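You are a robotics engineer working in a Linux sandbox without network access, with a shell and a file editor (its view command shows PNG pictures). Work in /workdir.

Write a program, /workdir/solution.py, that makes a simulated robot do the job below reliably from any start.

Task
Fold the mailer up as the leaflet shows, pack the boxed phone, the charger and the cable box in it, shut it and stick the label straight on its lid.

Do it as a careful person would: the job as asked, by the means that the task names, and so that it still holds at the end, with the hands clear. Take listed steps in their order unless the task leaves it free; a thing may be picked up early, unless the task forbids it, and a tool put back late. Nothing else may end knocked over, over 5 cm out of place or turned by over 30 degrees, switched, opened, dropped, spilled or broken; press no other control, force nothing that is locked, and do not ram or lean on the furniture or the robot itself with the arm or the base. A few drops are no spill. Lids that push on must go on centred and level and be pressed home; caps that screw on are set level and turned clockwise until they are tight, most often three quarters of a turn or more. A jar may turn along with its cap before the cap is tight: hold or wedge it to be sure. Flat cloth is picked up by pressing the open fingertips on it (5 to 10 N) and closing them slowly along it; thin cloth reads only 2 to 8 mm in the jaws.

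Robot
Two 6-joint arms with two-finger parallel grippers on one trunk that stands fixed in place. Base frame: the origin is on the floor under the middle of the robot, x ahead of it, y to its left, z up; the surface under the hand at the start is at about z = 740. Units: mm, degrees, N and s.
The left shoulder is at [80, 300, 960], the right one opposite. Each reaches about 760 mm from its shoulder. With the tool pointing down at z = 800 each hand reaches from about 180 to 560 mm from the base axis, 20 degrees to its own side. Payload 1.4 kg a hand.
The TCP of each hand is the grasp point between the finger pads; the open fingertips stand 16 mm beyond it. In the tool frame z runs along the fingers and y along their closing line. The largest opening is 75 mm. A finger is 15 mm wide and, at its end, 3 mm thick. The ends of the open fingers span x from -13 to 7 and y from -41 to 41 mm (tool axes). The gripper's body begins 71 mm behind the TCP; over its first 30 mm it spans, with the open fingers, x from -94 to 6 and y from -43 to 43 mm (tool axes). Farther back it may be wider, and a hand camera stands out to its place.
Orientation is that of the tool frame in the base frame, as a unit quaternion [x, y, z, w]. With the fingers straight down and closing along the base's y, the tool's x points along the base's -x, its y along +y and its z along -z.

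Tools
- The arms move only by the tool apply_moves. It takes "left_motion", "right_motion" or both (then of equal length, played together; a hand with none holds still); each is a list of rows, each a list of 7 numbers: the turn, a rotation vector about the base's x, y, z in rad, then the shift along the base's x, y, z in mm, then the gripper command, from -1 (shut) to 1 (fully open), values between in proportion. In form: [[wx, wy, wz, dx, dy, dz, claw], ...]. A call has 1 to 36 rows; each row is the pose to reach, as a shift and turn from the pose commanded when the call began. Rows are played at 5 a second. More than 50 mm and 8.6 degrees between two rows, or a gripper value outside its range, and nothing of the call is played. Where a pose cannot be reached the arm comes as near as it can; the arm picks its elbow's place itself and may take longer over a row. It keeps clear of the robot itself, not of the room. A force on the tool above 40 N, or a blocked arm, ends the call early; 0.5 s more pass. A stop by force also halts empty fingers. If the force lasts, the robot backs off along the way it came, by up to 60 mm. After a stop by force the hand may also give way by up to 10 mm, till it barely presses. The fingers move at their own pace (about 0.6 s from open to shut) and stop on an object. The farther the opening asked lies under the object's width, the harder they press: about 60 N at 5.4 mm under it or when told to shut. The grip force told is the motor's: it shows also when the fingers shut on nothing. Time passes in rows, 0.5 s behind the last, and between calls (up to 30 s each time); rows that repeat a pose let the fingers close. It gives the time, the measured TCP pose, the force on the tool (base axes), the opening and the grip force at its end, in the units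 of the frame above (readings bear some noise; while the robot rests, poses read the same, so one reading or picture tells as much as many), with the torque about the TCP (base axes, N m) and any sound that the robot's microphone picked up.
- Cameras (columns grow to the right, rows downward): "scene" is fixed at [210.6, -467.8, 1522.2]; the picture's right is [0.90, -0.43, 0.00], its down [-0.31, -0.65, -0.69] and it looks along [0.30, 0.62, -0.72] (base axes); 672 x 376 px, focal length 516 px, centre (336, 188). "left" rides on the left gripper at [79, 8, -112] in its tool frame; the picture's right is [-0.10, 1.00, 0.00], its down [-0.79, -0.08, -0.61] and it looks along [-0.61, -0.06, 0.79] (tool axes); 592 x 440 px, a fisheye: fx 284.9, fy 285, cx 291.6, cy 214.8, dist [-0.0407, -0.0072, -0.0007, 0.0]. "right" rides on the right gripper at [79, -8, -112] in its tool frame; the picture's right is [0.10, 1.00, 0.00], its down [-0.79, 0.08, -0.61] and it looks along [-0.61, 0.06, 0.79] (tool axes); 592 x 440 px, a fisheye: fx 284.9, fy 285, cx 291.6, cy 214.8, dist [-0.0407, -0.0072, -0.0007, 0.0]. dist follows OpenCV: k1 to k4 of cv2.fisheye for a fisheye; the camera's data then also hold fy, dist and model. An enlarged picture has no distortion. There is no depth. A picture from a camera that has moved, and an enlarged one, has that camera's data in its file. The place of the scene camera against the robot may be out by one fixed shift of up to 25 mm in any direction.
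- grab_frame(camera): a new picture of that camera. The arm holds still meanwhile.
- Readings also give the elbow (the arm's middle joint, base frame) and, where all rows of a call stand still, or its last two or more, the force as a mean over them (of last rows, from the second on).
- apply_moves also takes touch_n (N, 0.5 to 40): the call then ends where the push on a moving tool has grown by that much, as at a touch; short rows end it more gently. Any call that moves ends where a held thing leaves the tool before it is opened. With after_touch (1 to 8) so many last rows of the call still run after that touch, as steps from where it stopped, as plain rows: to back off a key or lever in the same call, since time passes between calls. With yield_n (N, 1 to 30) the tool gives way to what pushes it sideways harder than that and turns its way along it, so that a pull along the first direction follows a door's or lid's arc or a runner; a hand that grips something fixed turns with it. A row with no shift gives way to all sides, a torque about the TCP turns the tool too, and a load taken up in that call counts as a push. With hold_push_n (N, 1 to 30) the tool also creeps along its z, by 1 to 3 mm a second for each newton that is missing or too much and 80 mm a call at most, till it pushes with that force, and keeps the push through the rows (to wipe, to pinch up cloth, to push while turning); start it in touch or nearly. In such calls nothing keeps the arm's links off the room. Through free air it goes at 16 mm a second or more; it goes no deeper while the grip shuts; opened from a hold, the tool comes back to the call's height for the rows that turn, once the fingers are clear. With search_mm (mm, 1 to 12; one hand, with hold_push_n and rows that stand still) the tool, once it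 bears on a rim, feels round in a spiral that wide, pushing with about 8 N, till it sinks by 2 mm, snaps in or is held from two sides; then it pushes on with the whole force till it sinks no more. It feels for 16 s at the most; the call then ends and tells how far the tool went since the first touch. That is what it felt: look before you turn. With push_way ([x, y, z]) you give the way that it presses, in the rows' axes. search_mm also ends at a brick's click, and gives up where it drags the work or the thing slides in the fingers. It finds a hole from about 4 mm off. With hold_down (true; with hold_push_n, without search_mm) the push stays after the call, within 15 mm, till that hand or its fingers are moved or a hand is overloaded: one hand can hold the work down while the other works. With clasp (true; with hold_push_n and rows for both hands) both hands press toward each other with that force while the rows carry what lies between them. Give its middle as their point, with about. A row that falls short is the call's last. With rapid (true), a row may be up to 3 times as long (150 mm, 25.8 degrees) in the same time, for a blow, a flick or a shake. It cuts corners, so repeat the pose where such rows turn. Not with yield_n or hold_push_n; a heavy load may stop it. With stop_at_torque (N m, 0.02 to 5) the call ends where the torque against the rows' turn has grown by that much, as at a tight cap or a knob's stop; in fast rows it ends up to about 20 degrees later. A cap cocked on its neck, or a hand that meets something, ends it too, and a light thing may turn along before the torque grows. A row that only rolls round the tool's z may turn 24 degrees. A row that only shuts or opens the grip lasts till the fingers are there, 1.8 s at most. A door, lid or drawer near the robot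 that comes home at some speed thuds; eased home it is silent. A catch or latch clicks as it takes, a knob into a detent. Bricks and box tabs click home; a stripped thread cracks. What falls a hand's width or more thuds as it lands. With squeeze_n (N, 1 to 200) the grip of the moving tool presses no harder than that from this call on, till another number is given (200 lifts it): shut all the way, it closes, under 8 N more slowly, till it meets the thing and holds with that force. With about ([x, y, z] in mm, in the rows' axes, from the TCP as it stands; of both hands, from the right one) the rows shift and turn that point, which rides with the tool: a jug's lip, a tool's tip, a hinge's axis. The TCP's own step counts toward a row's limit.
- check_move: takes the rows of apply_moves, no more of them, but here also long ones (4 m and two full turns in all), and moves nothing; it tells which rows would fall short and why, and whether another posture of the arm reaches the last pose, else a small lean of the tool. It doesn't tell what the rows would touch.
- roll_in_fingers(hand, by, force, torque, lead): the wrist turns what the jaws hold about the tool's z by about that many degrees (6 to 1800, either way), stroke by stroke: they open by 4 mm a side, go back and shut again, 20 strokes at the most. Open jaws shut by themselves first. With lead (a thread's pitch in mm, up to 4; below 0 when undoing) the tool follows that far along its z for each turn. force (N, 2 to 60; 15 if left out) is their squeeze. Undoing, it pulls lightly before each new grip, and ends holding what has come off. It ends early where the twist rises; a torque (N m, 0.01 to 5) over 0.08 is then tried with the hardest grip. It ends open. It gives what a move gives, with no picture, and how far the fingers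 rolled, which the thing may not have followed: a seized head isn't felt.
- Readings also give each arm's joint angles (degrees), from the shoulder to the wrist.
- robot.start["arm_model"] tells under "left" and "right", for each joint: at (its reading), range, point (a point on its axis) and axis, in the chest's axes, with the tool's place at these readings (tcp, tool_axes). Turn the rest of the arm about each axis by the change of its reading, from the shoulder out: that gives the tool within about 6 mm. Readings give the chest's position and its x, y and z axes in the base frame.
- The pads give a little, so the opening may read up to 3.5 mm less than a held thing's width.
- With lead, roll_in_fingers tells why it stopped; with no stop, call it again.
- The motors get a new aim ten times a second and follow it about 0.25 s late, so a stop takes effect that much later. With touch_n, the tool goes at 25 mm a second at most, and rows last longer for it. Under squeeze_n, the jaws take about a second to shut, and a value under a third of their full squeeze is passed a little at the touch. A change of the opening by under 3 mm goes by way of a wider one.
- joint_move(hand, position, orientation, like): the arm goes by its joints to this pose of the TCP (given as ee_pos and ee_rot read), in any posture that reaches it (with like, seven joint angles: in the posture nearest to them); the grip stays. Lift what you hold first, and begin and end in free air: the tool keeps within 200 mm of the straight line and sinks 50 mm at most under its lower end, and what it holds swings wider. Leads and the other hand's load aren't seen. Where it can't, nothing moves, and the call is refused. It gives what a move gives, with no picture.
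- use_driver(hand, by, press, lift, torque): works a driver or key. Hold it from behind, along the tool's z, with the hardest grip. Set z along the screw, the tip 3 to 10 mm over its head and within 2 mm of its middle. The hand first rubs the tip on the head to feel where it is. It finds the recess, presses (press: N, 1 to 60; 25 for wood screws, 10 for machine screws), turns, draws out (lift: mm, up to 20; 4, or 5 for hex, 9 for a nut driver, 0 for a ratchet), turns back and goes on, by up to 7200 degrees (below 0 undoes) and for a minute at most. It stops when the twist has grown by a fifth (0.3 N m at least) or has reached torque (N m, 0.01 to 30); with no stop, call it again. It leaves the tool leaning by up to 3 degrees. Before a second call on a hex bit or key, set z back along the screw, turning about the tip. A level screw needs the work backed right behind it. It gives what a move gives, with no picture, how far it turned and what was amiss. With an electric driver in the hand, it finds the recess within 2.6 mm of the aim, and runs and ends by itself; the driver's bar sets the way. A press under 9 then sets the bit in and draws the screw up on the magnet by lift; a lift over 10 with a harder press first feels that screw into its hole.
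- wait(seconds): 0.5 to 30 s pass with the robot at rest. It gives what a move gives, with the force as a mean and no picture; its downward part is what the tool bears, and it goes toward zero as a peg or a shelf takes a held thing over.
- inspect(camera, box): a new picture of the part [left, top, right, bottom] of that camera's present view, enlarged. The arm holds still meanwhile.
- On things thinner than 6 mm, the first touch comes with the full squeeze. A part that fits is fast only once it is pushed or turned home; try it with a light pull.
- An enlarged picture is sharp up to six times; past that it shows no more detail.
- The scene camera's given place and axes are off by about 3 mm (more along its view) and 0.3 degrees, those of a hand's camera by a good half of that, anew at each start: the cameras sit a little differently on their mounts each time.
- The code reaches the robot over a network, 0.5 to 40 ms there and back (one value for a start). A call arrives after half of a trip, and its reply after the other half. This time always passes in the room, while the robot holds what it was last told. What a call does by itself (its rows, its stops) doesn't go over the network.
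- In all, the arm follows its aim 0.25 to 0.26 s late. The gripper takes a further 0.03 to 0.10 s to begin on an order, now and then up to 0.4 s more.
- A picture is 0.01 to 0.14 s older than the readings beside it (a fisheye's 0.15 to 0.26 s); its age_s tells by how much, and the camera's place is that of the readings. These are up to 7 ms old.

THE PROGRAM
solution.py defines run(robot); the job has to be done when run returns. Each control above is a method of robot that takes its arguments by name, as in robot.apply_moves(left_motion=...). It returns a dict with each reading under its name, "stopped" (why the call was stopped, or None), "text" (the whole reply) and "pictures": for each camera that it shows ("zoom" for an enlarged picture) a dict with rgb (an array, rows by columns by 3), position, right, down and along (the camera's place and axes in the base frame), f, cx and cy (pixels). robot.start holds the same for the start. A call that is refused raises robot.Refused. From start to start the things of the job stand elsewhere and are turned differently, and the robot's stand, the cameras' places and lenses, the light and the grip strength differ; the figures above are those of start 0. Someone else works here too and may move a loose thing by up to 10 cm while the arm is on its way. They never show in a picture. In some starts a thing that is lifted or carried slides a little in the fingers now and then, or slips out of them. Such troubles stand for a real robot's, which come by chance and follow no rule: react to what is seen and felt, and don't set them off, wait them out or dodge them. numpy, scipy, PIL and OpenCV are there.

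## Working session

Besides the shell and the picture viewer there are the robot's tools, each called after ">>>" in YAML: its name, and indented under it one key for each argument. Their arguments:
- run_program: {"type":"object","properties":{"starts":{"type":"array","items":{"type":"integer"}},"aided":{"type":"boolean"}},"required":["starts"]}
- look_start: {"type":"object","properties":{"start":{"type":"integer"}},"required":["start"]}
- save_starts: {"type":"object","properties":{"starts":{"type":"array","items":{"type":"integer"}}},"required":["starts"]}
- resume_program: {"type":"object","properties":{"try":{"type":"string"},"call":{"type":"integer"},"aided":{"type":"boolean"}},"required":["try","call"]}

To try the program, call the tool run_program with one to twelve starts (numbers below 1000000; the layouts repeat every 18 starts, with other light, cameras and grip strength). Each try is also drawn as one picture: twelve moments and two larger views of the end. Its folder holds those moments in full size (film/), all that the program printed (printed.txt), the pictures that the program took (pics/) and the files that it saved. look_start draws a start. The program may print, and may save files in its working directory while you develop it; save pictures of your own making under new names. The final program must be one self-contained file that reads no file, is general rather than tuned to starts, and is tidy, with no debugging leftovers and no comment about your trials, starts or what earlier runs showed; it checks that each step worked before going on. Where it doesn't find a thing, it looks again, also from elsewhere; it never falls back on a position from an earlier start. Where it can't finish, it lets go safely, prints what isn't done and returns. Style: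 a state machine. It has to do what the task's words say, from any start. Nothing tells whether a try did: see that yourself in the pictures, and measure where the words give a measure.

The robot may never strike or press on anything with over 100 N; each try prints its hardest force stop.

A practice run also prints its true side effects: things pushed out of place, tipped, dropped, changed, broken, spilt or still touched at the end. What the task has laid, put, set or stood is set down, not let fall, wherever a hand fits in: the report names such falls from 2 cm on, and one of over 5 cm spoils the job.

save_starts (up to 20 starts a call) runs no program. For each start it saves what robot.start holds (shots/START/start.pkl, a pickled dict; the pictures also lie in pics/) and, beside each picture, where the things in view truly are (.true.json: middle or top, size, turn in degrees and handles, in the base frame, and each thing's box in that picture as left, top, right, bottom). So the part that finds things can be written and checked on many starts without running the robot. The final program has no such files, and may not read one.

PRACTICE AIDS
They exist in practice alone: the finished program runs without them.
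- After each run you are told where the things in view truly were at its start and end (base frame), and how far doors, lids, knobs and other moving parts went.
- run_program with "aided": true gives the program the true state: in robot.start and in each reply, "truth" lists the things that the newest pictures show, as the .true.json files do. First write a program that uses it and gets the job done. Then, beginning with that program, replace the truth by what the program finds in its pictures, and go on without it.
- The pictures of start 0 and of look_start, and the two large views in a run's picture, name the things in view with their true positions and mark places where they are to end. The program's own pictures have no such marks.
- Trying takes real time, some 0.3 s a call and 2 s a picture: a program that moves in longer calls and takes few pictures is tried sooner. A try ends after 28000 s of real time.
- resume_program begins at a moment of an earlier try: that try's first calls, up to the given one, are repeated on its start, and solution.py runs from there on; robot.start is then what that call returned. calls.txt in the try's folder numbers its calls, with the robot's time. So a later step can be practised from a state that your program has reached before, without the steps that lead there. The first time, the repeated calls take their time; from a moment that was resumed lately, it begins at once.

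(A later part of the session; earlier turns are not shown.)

>>> resume_program:
  try: "050_start10"
  call: 79
  aided: true

```text
start 10: the program ran to its end; ended at 291 s after 29 calls; force stops 0; side effects: none; picture: runs/051_start10/film.png
truly, at the start (base frame, mm): mailer middle [359.0, -2.0, 741.0], turned -91.0 degrees; boxed phone middle [293.0, 288.0, 750.0], turned -84.0 degrees; mailer inside top [363.0, -2.0, 743.0], turned -91.0 degrees; charger middle [450.0, 286.0, 753.0], turned 91.0 degrees; cable box middle [505.0, 185.0, 749.0], turned 11.0 degrees; label middle [465.0, -295.0, 815.0], turned -103.0 degrees; mailer right outer wall middle [357.0, -128.0, 741.0], turned to -0.0 degrees (shut 90.0, open 0.0); mailer left inner wall middle [363.0, 190.0, 741.0], turned to 0.0 degrees (shut 90.0, open 0.0); mailer right front ear middle [272.0, -118.0, 741.0], turned to -0.0 degrees (shut 90.0, open 0.0); mailer right wall top middle [357.0, -160.0, 741.0], turned to 0.0 degrees (shut 90.0, open 0.0); mailer left wall top middle [362.0, 157.0, 741.0], turned to 0.0 degrees (shut 90.0, open 0.0); mailer front wall middle [273.0, 0.0, 741.0], turned to 0.0 degrees (shut 90.0, open 0.0); mailer right inner wall middle [356.0, -193.0, 741.0], turned to 0.0 degrees (shut 90.0, open 0.0); mailer left outer wall middle [362.0, 124.0, 741.0], turned to -0.0 degrees (shut 90.0, open 0.0); mailer left front ear middle [276.0, 118.0, 741.0], turned to -0.0 degrees (shut 90.0, open 0.0); mailer right back ear middle [443.0, -121.0, 741.0], turned to 0.0 degrees (shut 90.0, open 0.0)
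truly, at the end (base frame, mm): mailer middle [374.0, -5.0, 741.0], turned -93.0 degrees; boxed phone middle [293.0, 288.0, 750.0], turned -84.0 degrees; mailer inside top [378.0, -6.0, 743.0], turned -93.0 degrees; charger middle [450.0, 286.0, 753.0], turned 91.0 degrees; cable box middle [505.0, 185.0, 749.0], turned 11.0 degrees; label middle [465.0, -295.0, 815.0], turned -103.0 degrees; mailer right outer wall middle [366.0, -131.0, 742.0], turned to 0.1 degrees (shut 90.0, open 0.0); mailer right wall top middle [365.0, -164.0, 742.0], turned to -0.1 degrees (shut 90.0, open 0.0); mailer front wall middle [299.0, -1.0, 765.0], turned to 53.5 degrees (shut 90.0, open 0.0); mailer right front ear middle [293.0, -119.0, 764.0], turned to 0.0 degrees (shut 90.0, open 0.0); mailer right back ear middle [434.0, -127.0, 769.0], turned to -13.4 degrees (shut 90.0, open 0.0); mailer right inner wall middle [363.0, -196.0, 742.0], turned to -0.0 degrees (shut 90.0, open 0.0); mailer back wall middle [435.0, -9.0, 771.0], turned to 81.5 degrees (shut 90.0, open 0.0); mailer right lid wing middle [458.0, -117.0, 851.0], turned to -1.0 degrees (shut 90.0, open 0.0); mailer left front ear middle [306.0, 117.0, 764.0], turned to -0.0 degrees (shut 90.0, open 0.0); mailer lid middle [464.0, -10.0, 850.0], turned to -16.9 degrees (shut 90.0, open 0.0)
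truly, parts that move: mailer right outer wall turns from 90 (shut) to 0 (open) degrees: -0 at the start, -0 to 0.7 on the way, 0.1 at the end; mailer left inner wall turns from 90 (shut) to 0 (open) degrees: 0 at the start, 0 to 0 on the way, 0 at the end; mailer right front ear turns from 90 (shut) to 0 (open) degrees: -0 at the start, -0 to -0 on the way, 0 at the end; mailer right wall top turns from 90 (shut) to 0 (open) degrees: 0 at the start, -0.1 to 0 on the way, -0.1 at the end; mailer left wall top turns from 90 (shut) to 0 (open) degrees: 0 at the start, 0 to 0 on the way, 0 at the end; mailer front wall turns from 90 (shut) to 0 (open) degrees: 0 at the start, 0 to 53.5 on the way, 53.5 at the end; mailer right inner wall turns from 90 (shut) to 0 (open) degrees: 0 at the start, 0 to 0 on the way, -0 at the end; mailer left outer wall turns from 90 (shut) to 0 (open) degrees: -0 at the start, -0 to 0.5 on the way, 0.2 at the end
3.2071649547561436 right 1.5 tip[ -9. 128. 171.] az-0 tilt30 x[ 0.9 -0. -0.5] -> tip[ 18. 106. 224.] az-0 tilt30 x[ 0.9 -0. -0.5]
crimp #94 true: front=14 beL=-13 back=82 lid=-17 [373, -6, 741, -93, 0] L[-75.4 -16.4  16.8] R[ 18.7 107.  228.1]
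  mailer moved [-93.6 369.8 -12. ]
front 10.2 left 4.8 tip[ 38. -129. 2.] az-164 tilt32 x[-0.8 -0.1 -0.5] -> tip[ 38. -20. 27.] az-164 tilt32 x[-0.8 -0.1 -0.5] 
  hold  tip[79. 5. 4.] az-17 tilt46 x[ 0.1 -0.9 -0.3]
front #107 true: front=54 beR=-13 back=82 lid=-17 [374, -5, 741, -93, 0] L[ 16.3 -87.7  81.5] R[83.  -2.5 16. ]
== CK walls call 108 t=291 cpu=34
```

```bash
cd /workdir && cat src/a_geom.py src/b_arm.py src/c_room.py
```

```text
import itertools

import cv2
import numpy as np
from scipy.optimize import nnls
from scipy.spatial.transform import Rotation

HANDS = ("left", "right")
OTHER = {"left": "right", "right": "left"}
SIDE = {"left": 1, "right": -1}
UP = np.array([0.0, 0.0, 1.0])
DOWN = np.diag([-1.0, 1.0, -1.0])


# ---------------------------------------------------------------- geometry

def vec(*values):
    return np.array(values, float)


def unit(v):
    v = np.asarray(v, float)
    return v / (np.linalg.norm(v) + 1e-12)


def units(V):
    return V / (np.linalg.norm(V, axis=-1, keepdims=True) + 1e-12)


def cross(a, b):
    return np.stack([a[..., 1] * b[..., 2] - a[..., 2] * b[..., 1],
                     a[..., 2] * b[..., 0] - a[..., 0] * b[..., 2],
                     a[..., 0] * b[..., 1] - a[..., 1] * b[..., 0]], -1)


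def turn(v):
    """Rotation matrix of a rotation vector in degrees."""
    return cv2.Rodrigues(np.radians(np.asarray(v, float)))[0]


def turn_of(R):
    """Rotation vector, in degrees, of a rotation matrix."""
    return np.degrees(Rotation.from_matrix(R).as_rotvec())


def yaw_turn(angle):
    return turn([0, 0, angle])


def wrap(angle, period=360.0):
    return (angle + period / 2) % period - period / 2


def polar(angle):
    return vec(np.cos(np.radians(angle)), np.sin(np.radians(angle)), 0)


def heading(v):
    return np.degrees(np.arctan2(v[1], v[0]))


def pose(p, R=None):
    T = np.eye(4)
    T[:3, 3] = p
    if R is not None:
        T[:3, :3] = R
    return T


def inverse(T):
    return pose(-T[:3, :3].T @ T[:3, 3], T[:3, :3].T)


def apply(T, P):
    return np.asarray(P, float) @ T[:3, :3].T + T[:3, 3]


def twist(x, centre):
    """Turn x[:3] (degrees) about centre, then shift x[3:]."""
    R = turn(x[:3])
    return pose(centre - R @ centre + x[3:6], R)


def blend(A, B, f):
    return pose(A[:3, 3] + (B[:3, 3] - A[:3, 3]) * f, turn(turn_of(B[:3, :3] @ A[:3, :3].T) * f) @ A[:3, :3])


def gap(A, B):
    """Distance and angle between two poses."""
    cosine = (np.sum(A[:3, :3] * B[:3, :3]) - 1) / 2
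    return np.linalg.norm(A[:3, 3] - B[:3, 3]), np.degrees(np.arccos(np.clip(cosine, -1, 1)))


def axes(z, y):
    """Tool orientation with the fingers along z, closing as nearly along y as can be."""
    z = unit(z)
    y = unit(np.asarray(y, float) - z * (z @ y))
    return np.column_stack([cross(y, z), y, z])


def inside(poly, Q):
    a, b = poly[None], np.roll(poly, -1, 0)[None]
    x, y = Q[:, None, 0], Q[:, None, 1]
    straddles = (a[..., 1] > y) != (b[..., 1] > y)
    left_of = x < (b[..., 0] - a[..., 0]) * (y - a[..., 1]) / (b[..., 1] - a[..., 1] + 1e-12) + a[..., 0]
    return (straddles & left_of).sum(1) % 2 == 1


def project(P, pic):
    d = np.atleast_2d(P) - pic["position"]
    x, y, z = d @ pic["right"], d @ pic["down"], d @ pic["along"]
    if "dist" in pic:
        r = np.hypot(x, y) + 1e-9
        t = np.minimum(np.arctan2(r, z), 1.7)
        scale = t * np.polyval([*pic["dist"][::-1], 1], t * t) / r
    else:
        scale = 1 / np.maximum(z, 1.0)
    return np.column_stack([pic["f"] * scale * x + pic["cx"], pic.get("fy", pic["f"]) * scale * y + pic["cy"]])


def rays(px, pic):
    px = np.atleast_2d(px).astype(float)
    x, y = (px[:, 0] - pic["cx"]) / pic["f"], (px[:, 1] - pic["cy"]) / pic.get("fy", pic["f"])
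    z = np.ones_like(x)
    if "dist" in pic:
        r = t = np.hypot(x, y) + 1e-9
        for _ in range(8):
            t = np.minimum(r / np.polyval([*pic["dist"][::-1], 1], t * t), 1.7)
        x, y, z = x / r * np.sin(t), y / r * np.sin(t), np.cos(t)
    d = np.outer(x, pic["right"]) + np.outer(y, pic["down"]) + np.outer(z, pic["along"])
    return d / np.linalg.norm(d, axis=1)[:, None]


def on_plane(px, pic, z):
    d = rays(px, pic)
    return pic["position"] + d * ((z - pic["position"][2]) / np.minimum(d[:, 2], -1e-3))[:, None]


def moved(pic, D):
    out = dict(pic, position=apply(D, pic["position"]))
    for key in ("right", "down", "along"):
        out[key] = D[:3, :3] @ pic[key]
    return out


# ---------------------------------------------------------------- the mailer's panels
# Mailer frame: u along the long side, v from the front wall toward the lid, w up; the origin is in the
# middle of the card's thickness. Hinge angles are 0 when flat and grow as a panel folds inward.

HALF_CARD = 1.5


def make_panels():
    def mirrored(half):
        return half + [(-u, v) for u, v in half[::-1]]

    def arc(centre, radius, first, last, count):
        return [tuple(centre + radius * polar(a)[:2]) for a in np.linspace(first, last, count)]

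    table = {
        "base": (None, None, None, mirrored([(96.2, -57.5), (96.2, 57.5)])),
        "front": ("base", (0, -57.5), (0, -1), mirrored(arc((0, -116.3), 10.7, 90, 0, 4) + [(93, -116.3), (93, -57.5)])),
        "back": ("base", (0, 57.5), (0, 1), mirrored([(93, 57.5), (93, 116.6)])),
        "lid": ("back", (0, 116.6), (0, 1), mirrored([(85.2, 116.6), (85.2, 228.3)])),
        "flap": ("lid", (0, 228.3), (0, 1), mirrored([(80.4, 228.3)] + arc((58.4, 258.2), 22, 0, 90, 5)))}
    ear = vec((93, 60.4), (142, 60.4), (146.3, 64.5), (146.3, 98.4), (121, 112), (93, 114))
    wing = vec((85.2, 119), (95.3, 120.6), (107.2, 127.8), (117.8, 138.4), (134.8, 165.2), (134.8, 203.7), (85.2, 220.8))
    inner = vec((162.1, 54.7), (218.8, 52), (218.8, 41), (220.9, 38.5), (220.9, 21.5), (218.8, 19))
    for end, s in (("R", 1), ("L", -1)):
        def strip(u0, v0, u1, v1):
            return [(s * u0, -v0), (s * u1, -v1), (s * u1, v1), (s * u0, v0)]
        table["front ear" + end] = ("front", (93 * s, 0), (s, 0), ear * (s, -1))
        table["back ear" + end] = ("back", (93 * s, 0), (s, 0), ear * (s, 1))
        table["wing" + end] = ("lid", (84.9 * s, 0), (s, 0), wing * (s, 1))
        table["outer" + end] = ("base", (96.2 * s, 0), (s, 0), strip(96.2, 58.5, 155.4, 58.5))
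        table["top" + end] = ("outer" + end, (155.4 * s, 0), (s, 0), strip(155.4, 54.7, 162.1, 54.7))
        table["inner" + end] = ("top" + end, (162.1 * s, 0), (s, 0), np.concatenate([inner * (s, -1), inner[::-1] * (s, 1)]))
    panels = {}
    for name, (parent, hinge, out, poly) in table.items():
        poly = np.array(poly, float)
        u, v = poly.T
        anticlockwise = (u * np.roll(v, -1) - v * np.roll(u, -1)).sum() > 0
        panels[name] = {"parent": parent, "poly": poly if anticlockwise else poly[::-1], "carries": []}
        if parent:
            panels[name].update(hinge=vec(*hinge, 0), out=vec(*out, 0), axis=cross(vec(*out, 0), UP))
    for k, name in enumerate(panels):
        while name:
            panels[name]["carries"].append(k)
            name = panels[name]["parent"]
    return panels


PANELS = make_panels()
NAMES = list(PANELS)
HINGES = NAMES[1:]
CUT, SLOT = -1, -2


def edge_samples(step=5.0):
    """Points along all cuts and creases: their panel, what lies across (a panel, CUT or SLOT), place, way out."""
    rows = []
    for k, name in enumerate(NAMES):
        poly = PANELS[name]["poly"]
        for a, b in zip(poly, np.roll(poly, -1, 0)):
            length = np.linalg.norm(b - a)
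            out = vec(b[1] - a[1], a[0] - b[0]) / max(length, 1e-9)
            count = int(length / step + 0.25)
            for f in (np.arange(count) + 0.5) / max(count, 1):
                p = a + (b - a) * f
                across = [j for j, n in enumerate(NAMES) if j != k and inside(PANELS[n]["poly"], p[None] + 0.7 * out)[0]]
                if not across or NAMES[across[0]] == PANELS[name]["parent"]:
                    rows.append((k, across[0] if across else CUT, *p, 0, *out, 0))
    for s in (1, -1):
        for v in (-39, -33, -27, -21, 21, 27, 33, 39):
            rows += [(0, SLOT, 87.3 * s, v, 0, s, 0, 0), (0, SLOT, 92 * s, v, 0, -s, 0, 0)]
    rows = np.array(rows)
    return rows[:, 0].astype(int), rows[:, 1].astype(int), rows[:, 2:5], rows[:, 5:8]


EDGE_PANEL, EDGE_ACROSS, EDGE_AT, EDGE_OUT = edge_samples()
AGAINST_ROOM, AGAINST_CARD, CREASE = 0, 1, 2


def panel_frames(T, angles):
    frames = {"base": T}
    for name in HINGES:
        panel = PANELS[name]
        R = turn(panel["axis"] * angles.get(name, 0.0))
        frames[name] = frames[panel["parent"]] @ pose(panel["hinge"] - R @ panel["hinge"], R)
    return frames


def cast(frames, eye, P):
    """For each panel, the fraction of the way from eye to P at which the ray meets it (inf: it misses)."""
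    out = np.full((len(NAMES), len(P)), np.inf)
    for k, name in enumerate(NAMES):
        R, poly = frames[name][:3, :3], PANELS[name]["poly"]
        e, d = (eye - frames[name][:3, 3]) @ R, (P - eye) @ R
        s = -e[2] / np.where(np.abs(d[:, 2]) < 1e-9, 1e-9, d[:, 2])
        Q = e[:2] + s[:, None] * d[:, :2]
        hit = (s > 0) & (Q >= poly.min(0)).all(1) & (Q <= poly.max(0)).all(1)
        if hit.any():
            hit[hit] = inside(poly, Q[hit])
        out[k, hit] = s[hit]
    return out


def visible_edges(frames, eye, panels=None):
    """Edge points seen from eye: their panel, place, way out across the line of sight, and kind."""
    pick = np.ones(len(EDGE_AT), bool) if panels is None else np.isin(EDGE_PANEL, panels)
    panel, across = EDGE_PANEL[pick], EDGE_ACROSS[pick]
    M = np.array([frames[name] for name in NAMES])
    R = M[panel, :3, :3]
    P = np.einsum("nij,nj->ni", R, EDGE_AT[pick]) + M[panel, :3, 3]
    out, normal = np.einsum("nij,nj->ni", R, EDGE_OUT[pick]), R[:, :, 2]
    distance = np.linalg.norm(eye - P, axis=1)
    sight = (eye - P) / distance[:, None]
    X = cross(cross(normal, out), sight)
    X *= (np.sign((X * out).sum(1)) / (np.linalg.norm(X, axis=1) + 1e-9))[:, None]
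    normal2 = M[np.maximum(across, 0), :3, 2]
    facing, facing2, bend = (normal * sight).sum(1), (normal2 * sight).sum(1), (normal * normal2).sum(1)
    rim = (across >= 0) & (facing * facing2 < 0)
    fold = (across >= 0) & ~rim
    mitre = np.where(facing > 0, np.maximum(1 + bend, 0.5), np.sqrt(2 + 2 * bend + 1e-6))
    lift = np.where(fold[:, None], (normal + normal2) / mitre[:, None], normal) * np.sign(facing)[:, None]
    Q = P + HALF_CARD * np.where(rim[:, None], X, lift)
    Q += X * (0.23 * (across < 0) * np.maximum((out * sight).sum(1), 0))[:, None]
    both = np.abs([facing, facing2])
    keep = (np.where(rim, both.max(0), np.where(fold, both.min(0), both[0])) > 0.12) & ~(fold & (bend > 0.8))
    panel, across, Q, X, fold, distance = (a[keep] for a in (panel, across, Q, X, fold, distance))
    count = len(Q)
    meets = cast(frames, eye, np.concatenate([Q + 2 * X, Q - X])).reshape(len(NAMES), 2, count)
    meets[panel, :, np.arange(count)] = np.inf
    meets[np.where(across >= 0, across, panel), :, np.arange(count)] = np.inf
    seen = ~((meets - 1) * distance < -4).any((0, 1))
    kind = np.where(fold, CREASE, np.where(np.isfinite(meets[:, 0]).any(0) & (across != SLOT), AGAINST_CARD, AGAINST_ROOM))
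    return panel[seen], Q[seen], X[seen], kind[seen]


def gripper_hulls(opening):
    """Convex pieces of a gripper, in its tool frame."""
    hulls = []
    for s in (1, -1):
        def section(z, x0, thick):
            return [(x, s * (opening / 2 + y), z) for x in (x0, 7) for y in (0, thick)]
        hulls += [section(16, -5, 2) + section(-9, -28, 5.5), section(-9, -28, 5.5) + section(-40, -57, 18),
                  section(-40, -57, 18) + section(-57, -94, 26) + section(-71, -94, 26)]
    hulls.append([(x, y, z) for x in (-94, 7) for y in (-46, 46) for z in (-66, -101)])
    hulls.append([(x, y, z) for x in (-75, -13) for y in (-31, 31) for z in (-101, -200)])
    return [np.array(h, float) for h in hulls]


# ---------------------------------------------------------------- the arms

JOINTS = [0, 1, 3, 4, 5, 6]
FRICTION = vec(0.38, 1.1, 0.97, 0.86, 0.72, 0.72)   # degrees by which a joint trails its command
SAG = vec(0, -0.11, -0.12, -0.07, 0, 0)             # degrees of command that the arm's weight takes
LASH = vec(0.15, 0.07, 0.06, 0.27, 0.25, 0.33)      # degrees by which a link trails its motor
STIFFNESS = vec(80, 80, 80, 10, 10, 10)             # N m per radian
TIP = vec(1, 0, 16)                                 # middle of the shut fingers' end, tool frame


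def about(axis, degrees):
    """Rotation matrices about one of the three axes."""
    angle = np.radians(degrees)
    i, j = (axis + 1) % 3, (axis + 2) % 3
    R = np.zeros(np.shape(angle) + (3, 3))
    R[..., axis, axis] = 1
    R[..., i, i] = R[..., j, j] = np.cos(angle)
    R[..., j, i] = np.sin(angle)
    R[..., i, j] = -R[..., j, i]
    return R


class Arm:
    """Kinematics of one arm, for one pose or arrays of them, with its readings and its commanded joint angles."""

    def __init__(self, start, hand):
        model = start["arm_model"][hand]
        self.hand = hand
        self.low, self.high = np.array(model["range"], float)[JOINTS].T
        D, points, directions = pose(start["chest position"]), [], []
        for j in JOINTS:
            points.append(apply(D, model["point"][j]))
            directions.append(D[:3, :3] @ unit(model["axis"][j]))
            D = twist(np.concatenate([-directions[-1] * model["at"][j], np.zeros(3)]), points[-1]) @ D
        tool = D @ pose(model["tcp"], Rotation.from_matrix(np.array(model["tool_axes"]).T).as_matrix())
        wrist = vec(points[5][0], points[0][1], points[5][2])
        self.foot, self.signs, self.upright = points[0], (np.sign(directions[0][2]), np.sign(directions[4][0])), tool[:3, :3].round()
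        self.links = np.diff(points[:4] + [wrist], axis=0) * (1, 0, 1)
        self.wrist = (wrist - tool[:3, 3]) @ self.upright
        self.read(start)
        self.command = self.q.copy()
        self.way = np.zeros(6)
        self.grip = self.opening
        self.checks = 4                             # free moves that have confirmed the command since it was last in doubt

    def read(self, reply):
        self.reading = pose(reply[self.hand + "_ee_pos"], Rotation.from_quat(reply[self.hand + "_ee_rot"]).as_matrix())
        self.q = np.array(reply[self.hand + "_joint angles"], float)[JOINTS]
        self.opening = reply[self.hand + "_opening"]
        self.force = vec(*reply.get(self.hand + "_mean force", reply[self.hand + "_ft_force"]))

    def chain(self, q):
        """The tool's pose, a point on each joint's axis, and the turn of the link behind each joint."""
        turns = [about(2, self.signs[0] * q[..., 0])]
        for j, (axis, sign) in enumerate(((1, 1), (1, 1), (1, 1), (0, self.signs[1]), (1, 1))):
            turns.append(turns[-1] @ about(axis, sign * q[..., j + 1]))
        points = [np.broadcast_to(self.foot, q.shape[:-1] + (3,))]
        for R, link in zip(turns, self.links):
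            points.append(points[-1] + R @ link)
        T = np.zeros(q.shape[:-1] + (4, 4))
        T[..., :3, :3] = turns[-1] @ self.upright
        T[..., :3, 3] = points[-1] - T[..., :3, :3] @ self.wrist
        T[..., 3, 3] = 1
        return T, np.stack(points + points[-1:], -2), np.stack(turns, -3)

    def forward(self, q):
        return self.chain(q)[0]

    def jacobian(self, q, at):
        """Turn (degrees) and shift of the point at (mm) for a degree of each joint."""
        _, points, turns = self.chain(q)
        directions = turns[np.arange(6), :, [2, 1, 1, 1, 0, 1]] * vec(self.signs[0], 1, 1, 1, self.signs[1], 1)[:, None]
        return np.vstack([directions.T, np.radians(cross(directions, at - points)).T])

    def solve(self, T):
        """Joint angles, elbow up, for the poses T. Beyond its reach the arm is stretched."""
        w = T[..., :3, 3] + T[..., :3, :3] @ self.wrist - self.foot
        swing = np.degrees(np.arctan2(w[..., 1], w[..., 0]))
        N = about(2, -swing) @ T[..., :3, :3] @ self.upright.T
        s = self.signs[1]
        pitch = np.arctan2(s * N[..., 0, 1], s * N[..., 2, 1])
        roll = np.degrees(np.arctan2(s * N[..., 1, 0], -s * N[..., 1, 2]))
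        bend = np.degrees(np.arccos(np.clip(N[..., 1, 1], -1, 1)))
        (ahead, _, above), upper, fore, hand = self.links[0], *np.linalg.norm(self.links[1:], axis=1)
        r, h = np.hypot(w[..., 0], w[..., 1]) - ahead - hand * np.sin(pitch), w[..., 2] - above - hand * np.cos(pitch)
        elbow = np.arccos(np.clip((r * r + h * h - upper ** 2 - fore ** 2) / (2 * upper * fore), -1, 1))
        shoulder = np.degrees(np.arctan2(r, h) - np.arctan2(fore * np.sin(elbow), upper + fore * np.cos(elbow)))
        elbow = np.degrees(elbow - np.arctan2(self.links[2, 0], self.links[2, 2]))
        return np.stack([self.signs[0] * swing, shoulder, elbow, wrap(np.degrees(pitch) - shoulder - elbow), bend, roll], -1)

    def margin(self, q):
        """Degrees left to the nearest joint limit; a stretched elbow and a locked wrist count as limits."""
        low, high = np.maximum(self.low, (-180, -180, 24, -180, 15, -180)), np.minimum(self.high, (180, 180, 180, 180, 165, 180))
        return np.minimum(q - low, high - q).min(-1)

# ---------------------------------------------------------------- keeping clear

DEPTHS = vec(0, 25, 56, 73, 87)                     # along a finger, from its end
HEELS = vec(-5, -28, -57, -94, -94)                 # tool x of its sloping edge there
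THICKNESS = vec(1.8, 5.5, 18, 26, 26)
CROSSBAR = pose((0, 0, 861)), vec(156, 460, 35)


def box_distance(P, centre, half):
    d = np.abs(P - centre) - half
    return np.sqrt((np.maximum(d, 0) ** 2).sum(-1)) + np.minimum(d.max(-1), 0)


def gripper_distance(P, opening):
    """Distance of points, given in the tool frame, from the gripper; below 0 within it."""
    x, y, z = P[..., 0], np.abs(P[..., 1]), P[..., 2]
    depth, across = 16 - z, y - opening / 2
    sideways = np.maximum(x - 7, 0.72 * (np.interp(depth, DEPTHS, HEELS) - x))
    outward = np.maximum(-across, 0.95 * (across - np.interp(depth, DEPTHS, THICKNESS)))
    lengthwise = np.maximum(-depth, depth - 87)
    parts = [(sideways, outward, lengthwise), (np.abs(x + 43.5) - 50.5, y - 46, np.abs(z + 84) - 18),
             (np.hypot(x + 44, y) - 31, np.abs(z + 150) - 50, -99), (np.abs(x - 45) - 50, y - 20, np.abs(z + 112) - 16)]
    best = np.inf
    for a, b, c in parts:
        outside = np.sqrt(np.maximum(a, 0) ** 2 + np.maximum(b, 0) ** 2 + np.maximum(c, 0) ** 2)
        best = np.minimum(best, outside + np.minimum(np.maximum(np.maximum(a, b), c), 0))
    return best


def gripper_points():
    """Points on the gripper, fingertips first, and how far each moves along y for a millimetre of opening."""
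    rows = []
    for depth in (0, 20, 38, 56, 73, 87):
        heel, thick = np.interp(depth, DEPTHS, HEELS), np.interp(depth, DEPTHS, THICKNESS)
        rows += [(x, s * thick, 16 - depth, s / 2) for s in (1, -1) for x in np.linspace(heel, 7, 2 + depth // 30)]
    rows += [(x, y, z, 0) for x in (-94, -44, 7) for y in (-46, 0, 46) for z in (-66, -101)]
    rows += [(x, y, z, 0) for x in (35, 65, 95) for y in (-20, 20) for z in (-96, -128)]
    rows = np.array(rows, float)
    return rows[:, :3], np.outer(rows[:, 3], (0, 1, 0))


GRIPPER_AT, GRIPPER_OPENS = gripper_points()
TIPS = 4
# Balls round the arm: the joint that each rides behind, its place from that joint with the arm upright, its radius.
BALLS = [(1, 0, 0, 90, 45), (1, 0, 0, 180, 42), (2, 0, 0, 0, 52), (2, -60, 0, 55, 50), (2, -60, 0, 120, 36),
         (2, -60, 0, 180, 36), (3, 0, 0, 0, 44), (3, -35, 0, 35, 38), (3, 0, 0, 74, 42), (3, -45, 0, 74, 36),
         (3, -75, 0, 74, 36)]
BALL_JOINT, BALL_AT, BALL_SIZE = np.array(BALLS)[:, 0], np.array(BALLS, float)[:, 1:4], vec(*np.array(BALLS)[:, 4], 36)


def card_points(step=8.0):
    """Points all over each panel, in the middle of the card."""
    points = {}
    for name, panel in PANELS.items():
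        poly = panel["poly"]
        grid = np.mgrid[poly[:, 0].min():poly[:, 0].max():step, poly[:, 1].min():poly[:, 1].max():step].reshape(2, -1).T
        rim = [np.linspace(a, b, int(np.linalg.norm(b - a) / 6) + 1, endpoint=False) for a, b in zip(poly, np.roll(poly, -1, 0))]
        P = np.concatenate([grid[inside(poly, grid)], *rim])
        points[name] = np.column_stack([P, np.zeros(len(P))])
    return points


CARD_POINTS = card_points()


def card_cloud(frames, skip=()):
    return np.concatenate([apply(frames[name], CARD_POINTS[name]) for name in NAMES if name not in skip] or [np.zeros((1, 3))])


class Posture:
    """An arm and its gripper at a series of true joint angles."""

    def __init__(self, arm, q, opening):
        self.q = np.atleast_2d(q)
        self.opening = np.broadcast_to(np.asarray(opening, float), len(self.q))[:, None]
        self.T, joints, turns = arm.chain(self.q)
        self.points = self.outward(GRIPPER_AT + GRIPPER_OPENS * self.opening[..., None])
        balls = joints[:, BALL_JOINT] + np.einsum("nkij,kj->nki", turns[:, BALL_JOINT], BALL_AT)
        self.balls = np.concatenate([balls, self.outward(vec(-44, 0, -130)[None, None])], 1)

    def outward(self, P):
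        return P @ self.T[:, :3, :3].transpose(0, 2, 1) + self.T[:, None, :3, 3]

    def distance(self, P, pick=slice(None)):
        """From the gripper, at each pose, to each of the points."""
        return gripper_distance((P - self.T[pick, None, :3, 3]) @ self.T[pick, :3, :3], self.opening[pick])

    def from_box(self, T, half):
        def distance(P):
            return box_distance((P - T[:3, 3]) @ T[:3, :3], 0, half)
        return np.minimum(distance(self.points).min(1), (distance(self.balls) - BALL_SIZE).min(1))

    def from_table(self, z, tips=False):
        return np.minimum(self.points[:, 0 if tips else TIPS:, 2].min(1), (self.balls[..., 2] - BALL_SIZE).min(1)) - z

    def from_cloud(self, P, pick=slice(None)):
        balls = np.linalg.norm(self.balls[pick, 6:, None] - P[::7], axis=-1).min(2) - BALL_SIZE[6:]
        return np.minimum(self.distance(P, pick).min(1), balls.min(1)) - HALF_CARD

    def from_arm(self, other):
        gaps = (np.linalg.norm(self.balls[:, :, None] - other.balls[:, None], axis=-1) - BALL_SIZE - BALL_SIZE[:, None]).min((1, 2))
        for a, b in ((self, other), (other, self)):
            gaps = np.minimum(gaps, np.minimum(a.distance(b.points).min(1), (a.distance(b.balls) - BALL_SIZE).min(1)))
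        return gaps


def shortfall(value, least, good):
    """Cost of a margin: nothing from good on, growing below that, prohibitive under least."""
    value = np.min(value)
    return 4 * (max(good - value, 0) / (good - least)) ** 2 + (PROHIBITIVE + least - value if value < least else 0)


PROHIBITIVE = 100.0


def search(cost, bounds, rng, count, rival=np.inf):
    """Random search within bounds, narrowed round the best finds unless these are far worse than a rival's cost.
    cost(x) gives a cost and a result; the best such pair is returned."""
    low, high = np.array(bounds, float).T
    found = []
    for spread, keep in ((None, 0), (0.18, 6), (0.09, 4), (0.04, 2)):
        if spread is None:
            tried = rng.uniform(low, high, (count, len(low)))
        elif found[0][0] > rival + 2 * PROHIBITIVE:
            break
        else:
            seeds = np.array([x for _, _, x in found[:keep]])
            tried = seeds[rng.integers(keep, size=count // 2)] + rng.normal(size=(count // 2, len(low))) * spread * (high - low)
        found += [(*cost(x), x) for x in np.clip(tried, low, high)]
        found.sort(key=lambda item: item[0])
    return found[0][:2]


def find_path(start, goal, free, low, high, rng):
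    """Joint angles to pass through from start to goal, by two growing trees. free(a, b) tests a straight piece."""
    if free(start, goal):
        return [goal]
    trees = [[(start, None)], [(goal, None)]]
    for attempt in range(600):
        grown, other = trees[attempt % 2], trees[1 - attempt % 2]
        aim = np.clip(start + (goal - start) * rng.uniform() + rng.normal(size=6) * vec(20, 20, 20, 25, 25, 35), low, high)
        near = min(grown, key=lambda node: np.linalg.norm(node[0] - aim))
        aim = near[0] + (aim - near[0]) * min(1, rng.uniform(10, 40) / np.linalg.norm(aim - near[0]))
        if not free(near[0], aim):
            continue
        grown.append((aim, near))
        link = min(other, key=lambda node: np.linalg.norm(node[0] - aim))
        if free(aim, link[0]):
            halves = []
            for node in (grown[-1], link):
                halves.append([])
                while node:
                    halves[-1].append(node[0])
                    node = node[1]
            first, second = halves[::-1] if attempt % 2 else halves
            path, k = first[::-1] + second, 0
            while k < len(path) - 2:
                if free(path[k], path[k + 2]):
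                    del path[k + 1]
                else:
                    k += 1
            return path[1:]
    return None
```

```bash
cd /workdir && cat runs/051_start10/log.txt && ls runs/051_start10 runs/051_start10/film runs/051_start10/pics && cat src/d_world.py
```

```text
80 t190 fly<travel L[-71.1 -11.9 16.6] e[-2.5 -1.6 -2.3] felt[0 0 1] F4 | front=14 back=78 lid=-17 m[370, -4][-93, 0]
81 t191 land<hold L[-66.7 -7.7 9.7] e[1.9 2.6 1.2] felt[0 -1 2] F5 | front=14 back=78 lid=-17 m[370, -4][-93, 0]
82 t194 land<hold L[-68.5 -9.1 -0.8] e[0.1 1.2 -0.7] felt[0 -1 -15] F20 | front=14 back=76 lid=-17 m[373, -5][-93, 0]
83 t195 fly<travel L[-68.5 -9. -0.8] e[0.1 1.3 -0.7] felt[0 0 -15] F21 R[16. 127.7 217.2] e[-1.7 -0.5 0.5] felt[1 0 0] F14 o75.0/0 | front=14 back=76 lid=-17 m[373, -5][-93, 0]
fit [-93.6 369.8 -12.  739. ] front=14 back=76 lid=-18 | true front=14 back=76 lid=-17
85 t198 crimp L[-73.3 -15.7 -0.8] e[0.6 1.1 -0.6] felt[0 0 -15] F19 R[10.6 60.7 158.4] e[1.9 -2. -4.8] felt[0 0 1] F10 o23.6/0 | lid=-15 front=14 back=97 m[373, -5][-93, 0]
86 t200 crimp L[-73.3 -15.6 -0.8] e[0.6 1.2 -0.6] felt[0 0 -15] F20 R[9.3 58.4 161.8] e[0.6 -4.2 -1.5] felt[0 1 0] F2 o2.4/35 | lid=-9 front=14 back=96 m[373, -5][-93, 0]
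87 t204 crimp L[-73.3 -15.5 -1. ] e[0.5 1.4 -0.7] felt[0 -1 -15] F20 R[9. -37.6 122.7] e[0.3 -17.7 -6.4] felt[1 -4 -12] F19 o4.4/38 | flap=-11 lid=-35 beL=-31 back=148 front=14 m[373, -5][-93, 0]
88 t205 settle<crimp L[-73.4 -15.5 -0.9] e[0.4 1.3 -0.6] felt[0 0 -15] F21 R[8.4 -23.9 128.7] e[-0.3 -4. -0.3] felt[1 -2 -9] F11 o3.2/30 | flap=-6 lid=-40 beL=-30 back=147 front=14 m[373, -5][-93, 0]
89 t206 settle<crimp L[-73.4 -15.5 -0.9] e[0.4 1.3 -0.6] felt[0 0 -15] F20 R[8.3 -21.4 129.7] e[-0.4 -1.4 0.6] felt[0 -1 -10] F12 o2.8/34 | flap=-5 lid=-40 beL=-28 back=146 front=14 m[373, -5][-93, 0]
91 t218 crimp L[-73.3 -15.2 -0.9] e[0.5 1.6 -0.6] felt[0 -1 -15] F21 R[9.1 53.6 160.3] e[0.4 -1.8 -3.1] felt[0 0 1] F10 o2.6/33 | lid=-11 beL=-14 front=14 back=100 m[373, -5][-93, 0]
92 t221 crimp L[-73.4 -15. -0.9] e[0.4 1.9 -0.6] felt[0 -1 -15] F19 R[17.7 108. 227.9] e[-0.1 2.4 4.2] felt[-1 0 -1] F6 o74.6/0 | front=14 beL=-14 back=82 lid=-17 m[373, -5][-93, 0]
93 t223 release L[-75.4 -16.4 16.8] e[-1.6 0.4 1. ] felt[1 3 -4] F6 | front=14 beL=-13 back=82 lid=-17 m[373, -6][-93, 0]
95 t260 fly<travel R[81.8 -0.3 18.2] e[2.5 -5.4 -2.2] felt[-1 1 -1] F5 | beR=-13 front=14 beL=-13 m[373, -6][-93, 0]
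96 t261 land<hold R[79.2 7.2 11.3] e[-0.2 2.2 1.3] felt[-1 0 -1] F5 | beR=-13 front=14 beL=-13 m[373, -6][-93, 0]
97 t264 land<hold R[82. -0.2 -1.7] e[2.7 -5.2 -3.1] felt[-1 1 -16] F19 | beR=-13 front=14 beL=-13 m[373, -6][-93, 0]
98 t268 fly<travel L[21.7 -133.4 32. ] e[1.2 1. 0.6] felt[0 0 -1] F6 R[82. -0.2 -1.8] e[2.7 -5.2 -3.2] felt[0 1 -16] F19 | front=14 beR=-13 back=82 lid=-17 m[373, -6][-93, 0]
fit [-93.8 372.   -9.  739.1] front=15 back=81 lid=-17 beL=-13 | true front=14 beR=-13 back=82 lid=-17
100 t270 push<do_push L[37.1 -128.1 2.8] e[-1.8 1. 1. ] felt[1 1 -3] F9 R[85.4 -1.6 -1.7] e[2.9 -4.9 -3.1] felt[0 1 -16] F20 | front=14 beR=-13 back=82 lid=-17 m[373, -6][-93, 0]
101 t273 braced<push L[25.7 -2.3 17.8] e[-12.1 17.7 -9.2] felt[-1 -1 0] F7 R[83.2 -13.6 -2.9] e[0.7 -16.9 -4.3] felt[0 -2 -16] F18 | back=82 front=54 beR=-13 lid=-17 m[374, -6][-93, 0]
102 t274 settle<push L[36.7 -15.2 27.5] e[-1.1 4.9 0.5] felt[0 0 0] F4 R[83.2 -13.6 -2.9] e[0.7 -16.9 -4.4] felt[0 -2 -16] F20 | front=54 beR=-13 back=82 lid=-17 m[374, -6][-93, 0]
103 t275 settle<push L[37.5 -19.2 27.1] e[-0.3 0.8 0.1] felt[0 0 0] F4 R[83.2 -13.6 -2.9] e[0.7 -16.9 -4.4] felt[0 -2 -16] F20 | front=54 beR=-13 back=82 lid=-17 m[374, -6][-93, 0]
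105 t288 braced<push L[17.2 -86.9 81.9] e[1.2 0.4 1.1] felt[0 0 0] F6 R[83.1 -9.8 -1.4] e[0.6 -13.1 -2.8] felt[0 1 -16] F20 | front=54 beR=-13 back=82 lid=-17 m[374, -5][-93, 0]
106 t290 release<do_push R[83. -2.5 16. ] e[0.5 -5.8 -1.4] felt[0 0 0] F5 | front=54 beR=-13 back=82 lid=-17 m[374, -5][-93, 0]
runs/051_start10:
calls.txt
film
film.png
fit_84.png
fit_99.png
log.txt
look_094.pkl
look_107.pkl
pics
printed.txt
solution.py

runs/051_start10/film:
00_60s.png
01_82s.png
02_87s.png
03_101s.png
04_119s.png
05_138s.png
06_148s.png
07_172s.png
08_200s.png
09_260s.png
10_274s.png
11_291s.png

runs/051_start10/pics:
110_right.json
110_right.png
122_zoom.json
122_zoom.png
128_left.json
128_left.png
138_zoom.json
138_zoom.png

# ---------------------------------------------------------------- what the pictures tell

class View:
    """A picture with the maps that edges are looked for in."""

    def __init__(self, camera, pic, hands, balls, q=None, way=None):
        self.camera, self.raw, self.q, self.way = camera, pic, q, way
        self.hands, self.balls = hands, balls
        self.rest = np.zeros(6)
        self.colour = cv2.GaussianBlur(pic["rgb"].astype(np.float32), (0, 0), 0.7)
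        r, g, b = self.colour.transpose(2, 0, 1)
        total = r + g + b + 25
        hue = (g - b) / np.maximum(r - b, 4)
        card = (np.clip(((r - b) / total - 0.03) / 0.05, 0, 1) * np.clip((hue - 0.4) / 0.08, 0, 1)
                * np.clip((0.95 - hue) / 0.1, 0, 1) * np.clip((total - 110) / 40, 0, 1))
        warmth = (r - b) / 110 / np.sqrt(np.maximum(cv2.blur(total, (9, 9)), 100) / 400)
        self.maps = np.dstack([np.sqrt(total / 400), warmth, card, self.unmasked()]).astype(np.float32)

    def unmasked(self):
        pic = self.raw
        mask = np.zeros(pic["rgb"].shape[:2], np.uint8)
        for T, opening in self.hands:
            for hull in gripper_hulls(opening):
                P = apply(T, hull)
                P = np.concatenate([p + (P - p) * f for p in P for f in (0.25, 0.5, 1)])
                P = P[(P - pic["position"]) @ pic["along"] > 5]
                if len(P) > 3:
                    cv2.fillConvexPoly(mask, cv2.convexHull(np.clip(project(P, pic), -3000, 3000).astype(np.int32)), 1)
        for centre, radius in self.balls:
            sight = unit(centre - pic["position"])
            across = unit(cross(sight, pic["down"]))
            P = centre + radius * np.array([across * c + cross(sight, across) * s for c, s, _ in map(polar, range(0, 360, 30))])
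            if sight @ pic["along"] > 0.3:
                cv2.fillConvexPoly(mask, cv2.convexHull(np.clip(project(P, pic), -3000, 3000).astype(np.int32)), 1)
        free = 1 - cv2.dilate(mask, np.ones((7, 7), np.uint8))
        free[:2] = free[-2:] = free[:, :2] = free[:, -2:] = 0
        if "dist" in pic:
            y, x = np.mgrid[:free.shape[0], :free.shape[1]]
            free[np.hypot(x - pic["cx"], y - pic["cy"]) > 0.98 * pic["f"]] = 0
        return free

    def sample(self, px):
        grid = px.astype(np.float32).reshape(-1, px.shape[-2], 2)
        return cv2.remap(self.maps, grid[..., 0], grid[..., 1], cv2.INTER_LINEAR).reshape(*px.shape[:-1], 4)

    def tip_mark(self, T):
        """How far, in the frame T of its shut gripper, the camera sits from its given place, by the fingertip's outline."""
        depth = np.arange(2, 22, 1.5)
        sides = [np.column_stack([np.full(len(depth), 6.5), s * (1.7 + 0.155 * depth), 16 - depth]) for s in (1, -1)]
        end = np.array([(6.5, y, 14.4) for y in (-0.6, -0.3, 0, 0.3, 0.6)])
        outward = np.concatenate([np.tile((0, s, 0), (len(depth), 1)) for s in (1, -1)] + [np.tile((0.5, 0, 0.9), (5, 1))])
        camera = apply(inverse(T), self.raw["position"])
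        up = unit(cross(vec(0, 1, 0), TIP - camera))
        shifts = np.array([(0, y, 0) + up * h for y in np.arange(-4, 4.1, 0.2) for h in np.arange(-4, 4.1, 0.25)])
        colours = []
        for s in (1, -1):
            P = np.concatenate([*sides, end]) + 0.8 * s * outward - shifts[:, None]
            px = project(apply(T, P.reshape(-1, 3)), self.raw).astype(np.float32).reshape(len(shifts), -1, 2)
            colours.append(cv2.remap(self.colour, px[..., 0], px[..., 1], cv2.INTER_LINEAR))
        body = project(apply(T, [(6.5, y, -14) for y in (-3, 3)]), self.raw).astype(int)
        grey = self.colour[body[:, 1], body[:, 0]].mean(0)
        contrast = np.linalg.norm(colours[0] - grey, axis=-1) - np.linalg.norm(colours[1] - grey, axis=-1)
        score = contrast[:, :-5].mean(1) + 0.5 * contrast[:, -5:].mean(1)
        return shifts[np.argmax(score)] if contrast[np.argmax(score), -5:].mean() > 30 else None

    def edge_strength(self, pic, Q, X, kind, reach):
        """Across each edge point: offsets in pixels, the strength of an edge there, usable or not, pixels per mm."""
        p = project(Q, pic)
        n = 2 * (project(Q + 0.5 * X, pic) - p)
        scale = np.linalg.norm(n, axis=1) + 1e-9
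        t = np.arange(-reach - 4, reach + 4.01, 0.5)
        m = self.sample(p[:, None] + (n / scale[:, None])[:, None] * t[None, :, None])
        count = len(t) - 16

        def at(d, channel):
            return m[:, 8 + d:8 + d + count, channel]
        light, warm, beyond = at(-2, 0) - at(2, 0), at(-2, 1) - at(2, 1), at(8, 2)
        free = np.minimum(np.minimum(at(-6, 3), at(6, 3)), at(0, 3)) > 0.99
        outline = (np.maximum(warm, 0) + 0.5 * np.maximum(light, 0) + 0.3 * np.maximum(-light, 0) * (1 - beyond)) * (1 - 0.6 * beyond)
        strength = np.where(kind[:, None] == AGAINST_ROOM, outline, 1.5 * np.hypot(light, 0.5 * warm))
        return t[8:8 + count], strength * (0.1 + 0.9 * at(-6, 2)) * free, free[:, count // 2], scale


class World:
    """Kalman filter over the arms' joint offsets (a lasting part and one that changes with the posture),
    the scene camera's mount, the mailer's place and its hinge angles."""

    OFFSET = {"left": slice(0, 6), "right": slice(12, 18)}
    LOCAL = {"left": slice(6, 12), "right": slice(18, 24)}
    SCENE = slice(24, 30)
    MAILER = slice(30, 34)                                  # yaw, x, y, height of the table
    HINGE = {name: 34 + k for k, name in enumerate(HINGES)}
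    SIZE = 34 + len(HINGES)
    LOCAL_SIGMA = vec(0.15, 0.17, 0.22, 0.4, 0.4, 0.4)
    HAND_SCATTER = vec(0.1, 0.1, 0.1, 0.3, 0.3, 0.3)        # of a hand's camera about its calibrated pose

    def __init__(self, arms):
        self.arms, self.shapes = arms, {}
        self.x = np.zeros(self.SIZE)
        self.x[33] = 740.0
        self.tip_marks = {hand: [] for hand in HANDS}       # shifts of a hand's camera on its mount, one a picture
        arm = [0.8, 0.8, 1.2, 2.5, 2.5, 2.5, *self.LOCAL_SIGMA]
        self.P = np.diag(vec(*arm, *arm, 0.3, 0.3, 0.3, 14, 14, 14, 5, 20, 20, 1, *[0.05] * len(HINGES)) ** 2)

    @property
    def table(self):
        return self.x[33]

    @property
    def mailer(self):
        return pose(self.x[31:34] + HALF_CARD * UP, yaw_turn(self.x[30]))

    @property
    def angles(self):
        return {name: self.x[k] for name, k in self.HINGE.items()}

    def frames(self, **changed):
        key = self.x.tobytes(), tuple(sorted(changed.items()))
        if key not in self.shapes:
            if len(self.shapes) > 300:
                self.shapes.clear()
            self.shapes[key] = panel_frames(self.mailer, {**self.angles, **changed})
        return self.shapes[key]

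    def doubt(self, name):
        return np.sqrt(self.P[self.HINGE[name], self.HINGE[name]])

    def reset(self, k, value, sigma):
        self.x[k] = value
        self.P[k, :] = self.P[:, k] = 0
        self.P[k, k] = sigma ** 2

    def expect(self, name, angle, sigma):
        self.reset(self.HINGE[name], angle, sigma)

    def loosen(self, turn_sigma, shift_sigma):
        """The mailer may have moved by about this much."""
        self.P[[30, 31, 32], [30, 31, 32]] += vec(turn_sigma, shift_sigma, shift_sigma) ** 2

    def offset(self, hand):
        return self.x[self.OFFSET[hand]] + self.x[self.LOCAL[hand]]

    def drift(self, hand, degrees):
        """An arm's joints have moved so far: what was known of its local offsets fades."""
        local, kept = self.LOCAL[hand], np.exp(-degrees / 70 - 0.03)
        self.x[local] *= kept
        self.P[local, :] *= kept
        self.P[:, local] *= kept
        self.P[local, local] += np.diag((1 - kept ** 2) * self.LOCAL_SIGMA ** 2)

    def true_joints(self, hand, q, way):
        return q + self.offset(hand) - LASH * way

    def tool(self, hand):
        arm = self.arms[hand]
        return self.correction(hand, arm.q, arm.way) @ arm.reading

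    def correction(self, hand, q, way):
        arm = self.arms[hand]
        return arm.forward(self.true_joints(hand, q, way)) @ inverse(arm.forward(q))

    def placed(self, view):
        """The picture with its camera's best known place, the point it turns about, and how the state moves it."""
        J = np.zeros((6, self.SIZE))
        if view.camera == "scene":
            J[:, self.SCENE] = np.eye(6)
            return moved(view.raw, twist(self.x[self.SCENE], view.raw["position"])), view.raw["position"], J
        arm, q = self.arms[view.camera], self.true_joints(view.camera, view.q, view.way)
        T = arm.forward(q)
        mount = np.median(self.tip_marks[view.camera] or [np.zeros(3)], 0)
        J[:, self.OFFSET[view.camera]] = J[:, self.LOCAL[view.camera]] = arm.jacobian(q, T[:3, 3])
        return moved(view.raw, twist(view.rest, T[:3, 3]) @ T @ pose(mount) @ inverse(arm.forward(view.q))), T[:3, 3], J

    def pic(self, view):
        return self.placed(view)[0]

    def support(self, views, frames, panels=None, reach=1.5):
        """How well the pictures show the edges of these panels: above 0 for each point with an edge, below without."""
        total = 0.0
        for view in views:
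            pic = self.pic(view)
            _, Q, X, kind = visible_edges(frames, pic["position"], panels)
            if len(Q):
                _, strength, free, _ = view.edge_strength(pic, Q, X, kind, reach)
                full = np.where(kind == AGAINST_ROOM, 0.3, 0.15)
                total += ((np.minimum(strength.max(1) / full, 1) - 0.35) * np.where(kind == AGAINST_ROOM, 1, 0.6) * free).sum()
        return total

    def scan(self, views, name, low, high, step=3.0, panels=None):
        """Set a hinge to the angle within low..high that the pictures support best."""
        tried = np.arange(low, high + 0.1, step)
        panels = PANELS[name]["carries"] if panels is None else panels
        scores = [self.support(views, self.frames(**{name: a}), panels, 2.0) for a in tried]
        best = int(np.argmax(scores))
        if scores[best] > 1.5:
            self.expect(name, tried[best], 2 * step)
        return scores[best]

    def aim(self, view, span):
        """Turn a picture's camera by up to span degrees so that the mailer's outline comes to lie on the card's."""
        pic, centre, _ = self.placed(view)
        _, Q, X, kind = visible_edges(self.frames(), pic["position"])
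        Q, X = Q[kind == AGAINST_ROOM][::2], X[kind == AGAINST_ROOM][::2]
        if len(Q) < 10:
            return
        for step, extent in ((1.0, span), (0.4, 1.0)):
            pic = self.pic(view)
            grid = np.arange(-extent, extent + 0.01, step)
            tried = np.array([pic["right"] * a + pic["down"] * b + pic["along"] * c
                              for a in grid for b in grid for c in (-extent / 2, 0, extent / 2)])
            width = np.linalg.norm(Q - pic["position"], axis=1)[:, None] * np.radians(step) * 1.2
            turns = Rotation.from_rotvec(-np.radians(tried)).as_matrix()
            P = np.einsum("kij,nj->kni", turns, np.concatenate([Q - X * width, Q + X * width]) - centre) + centre
            m = view.sample(project(P.reshape(-1, 3), pic).reshape(len(tried), -1, 2))
            within, beyond = m[:, :len(Q)], m[:, len(Q):]
            score = ((within[..., 2] - beyond[..., 2]) * within[..., 3] * beyond[..., 3]).sum(1)
            view.rest[:3] += tried[np.argmax(score - 0.02 * len(Q) * (np.linalg.norm(tried, axis=1) / span) ** 2)]

    def edge_equations(self, views, reach):
        """For each usable edge point: how the unknowns move it, its offset from the edge found, its weight, its panel."""
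        frames, parts = self.frames(), []
        for i, view in enumerate(views):
            pic, centre, by_state = self.placed(view)
            panel, Q, X, kind = visible_edges(frames, pic["position"])
            if not len(Q):
                continue
            t, strength, free, scale = view.edge_strength(pic, Q, X, kind, reach)
            peak = np.zeros(strength.shape, bool)
            peak[:, 1:-1] = (strength[:, 1:-1] >= strength[:, :-2]) & (strength[:, 1:-1] > strength[:, 2:])
            score = np.minimum(strength, 0.5) * peak * np.exp(-0.72 * (t / reach) ** 2)
            rows, j = np.arange(len(Q)), np.clip(score.argmax(1), 1, len(t) - 2)
            before, at, after = strength[rows, j - 1], strength[rows, j], strength[rows, j + 1]
            offset = t[j] + 0.25 * np.clip((before - after) / np.minimum(before - 2 * at + after, -1e-6), -1, 1)
            weight = np.clip((score[rows, j] > 0) * (at - 0.03) / 0.15, 0, 1) * np.where(kind == AGAINST_ROOM, 1, 0.35)
            G = X * scale[:, None]
            by_camera = -np.hstack([np.radians(cross(Q - centre, G)), G])
            J = np.zeros((len(Q), self.SIZE + 6 * len(views)))
            J[:, :self.SIZE] = by_camera @ by_state
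            J[:, self.SIZE + 6 * i:self.SIZE + 6 * i + 6] = by_camera
            J[:, self.MAILER] = np.column_stack([np.radians(cross(Q - frames["base"][:3, 3], G)[:, 2]), G])
            for name, k in self.HINGE.items():
                carried, F = np.isin(panel, PANELS[name]["carries"]), frames[name]
                swing = cross(F[:3, :3] @ PANELS[name]["axis"], Q[carried] - apply(F, PANELS[name]["hinge"]))
                J[carried, k] = np.radians((swing * G[carried]).sum(1))
            parts.append((J[free], offset[free], weight[free], panel[free]))
        return [np.concatenate(part) for part in zip(*parts)]

    def fit(self, views, reaches=(8, 5, 3, 2, 2), scatter=1.0):
        """Update the state from the mailer's edges in the views. Returns the edge points found and looked for, by panel."""
        sigma = np.concatenate([self.HAND_SCATTER * (scatter if v.camera != "scene" else 1e-3) for v in views])
        size = self.SIZE + len(sigma)
        prior = np.zeros((size, size))
        prior[:self.SIZE, :self.SIZE] = np.linalg.inv(self.P)
        prior[self.SIZE:, self.SIZE:] = np.diag(sigma ** -2.0)
        mean = np.concatenate([self.x, np.zeros(len(sigma))])
        found = sought = np.zeros(len(NAMES), int)
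        A = prior
        for reach in reaches:
            equations = self.edge_equations(views, reach)
            if not equations:
                break
            J, offset, weight, panel = equations
            x = np.concatenate([self.x] + [v.rest for v in views])
            step = np.zeros(size)
            for width in (0.7 * reach, 0.4 * reach, 0.3 * reach, max(0.6, 0.2 * reach)):
                W = weight / (1 + ((offset - J @ step) / width) ** 2) / (1.2 + 0.3 * width) ** 2
                A = J.T @ (J * W[:, None]) + prior
                step = np.linalg.solve(A, J.T @ (W * offset) - prior @ (x - mean))
            x += step
            self.x = x[:self.SIZE]
            for view, rest in zip(views, x[self.SIZE:].reshape(-1, 6)):
                view.rest = rest
            good = (weight > 0.05) & (np.abs(offset - J @ step) < 1.3)
            found, sought = np.bincount(panel[good], minlength=len(NAMES)), np.bincount(panel, minlength=len(NAMES))
        self.P = np.linalg.inv(A)[:self.SIZE, :self.SIZE]
        self.P = (self.P + self.P.T) / 2
        return found, sought
```

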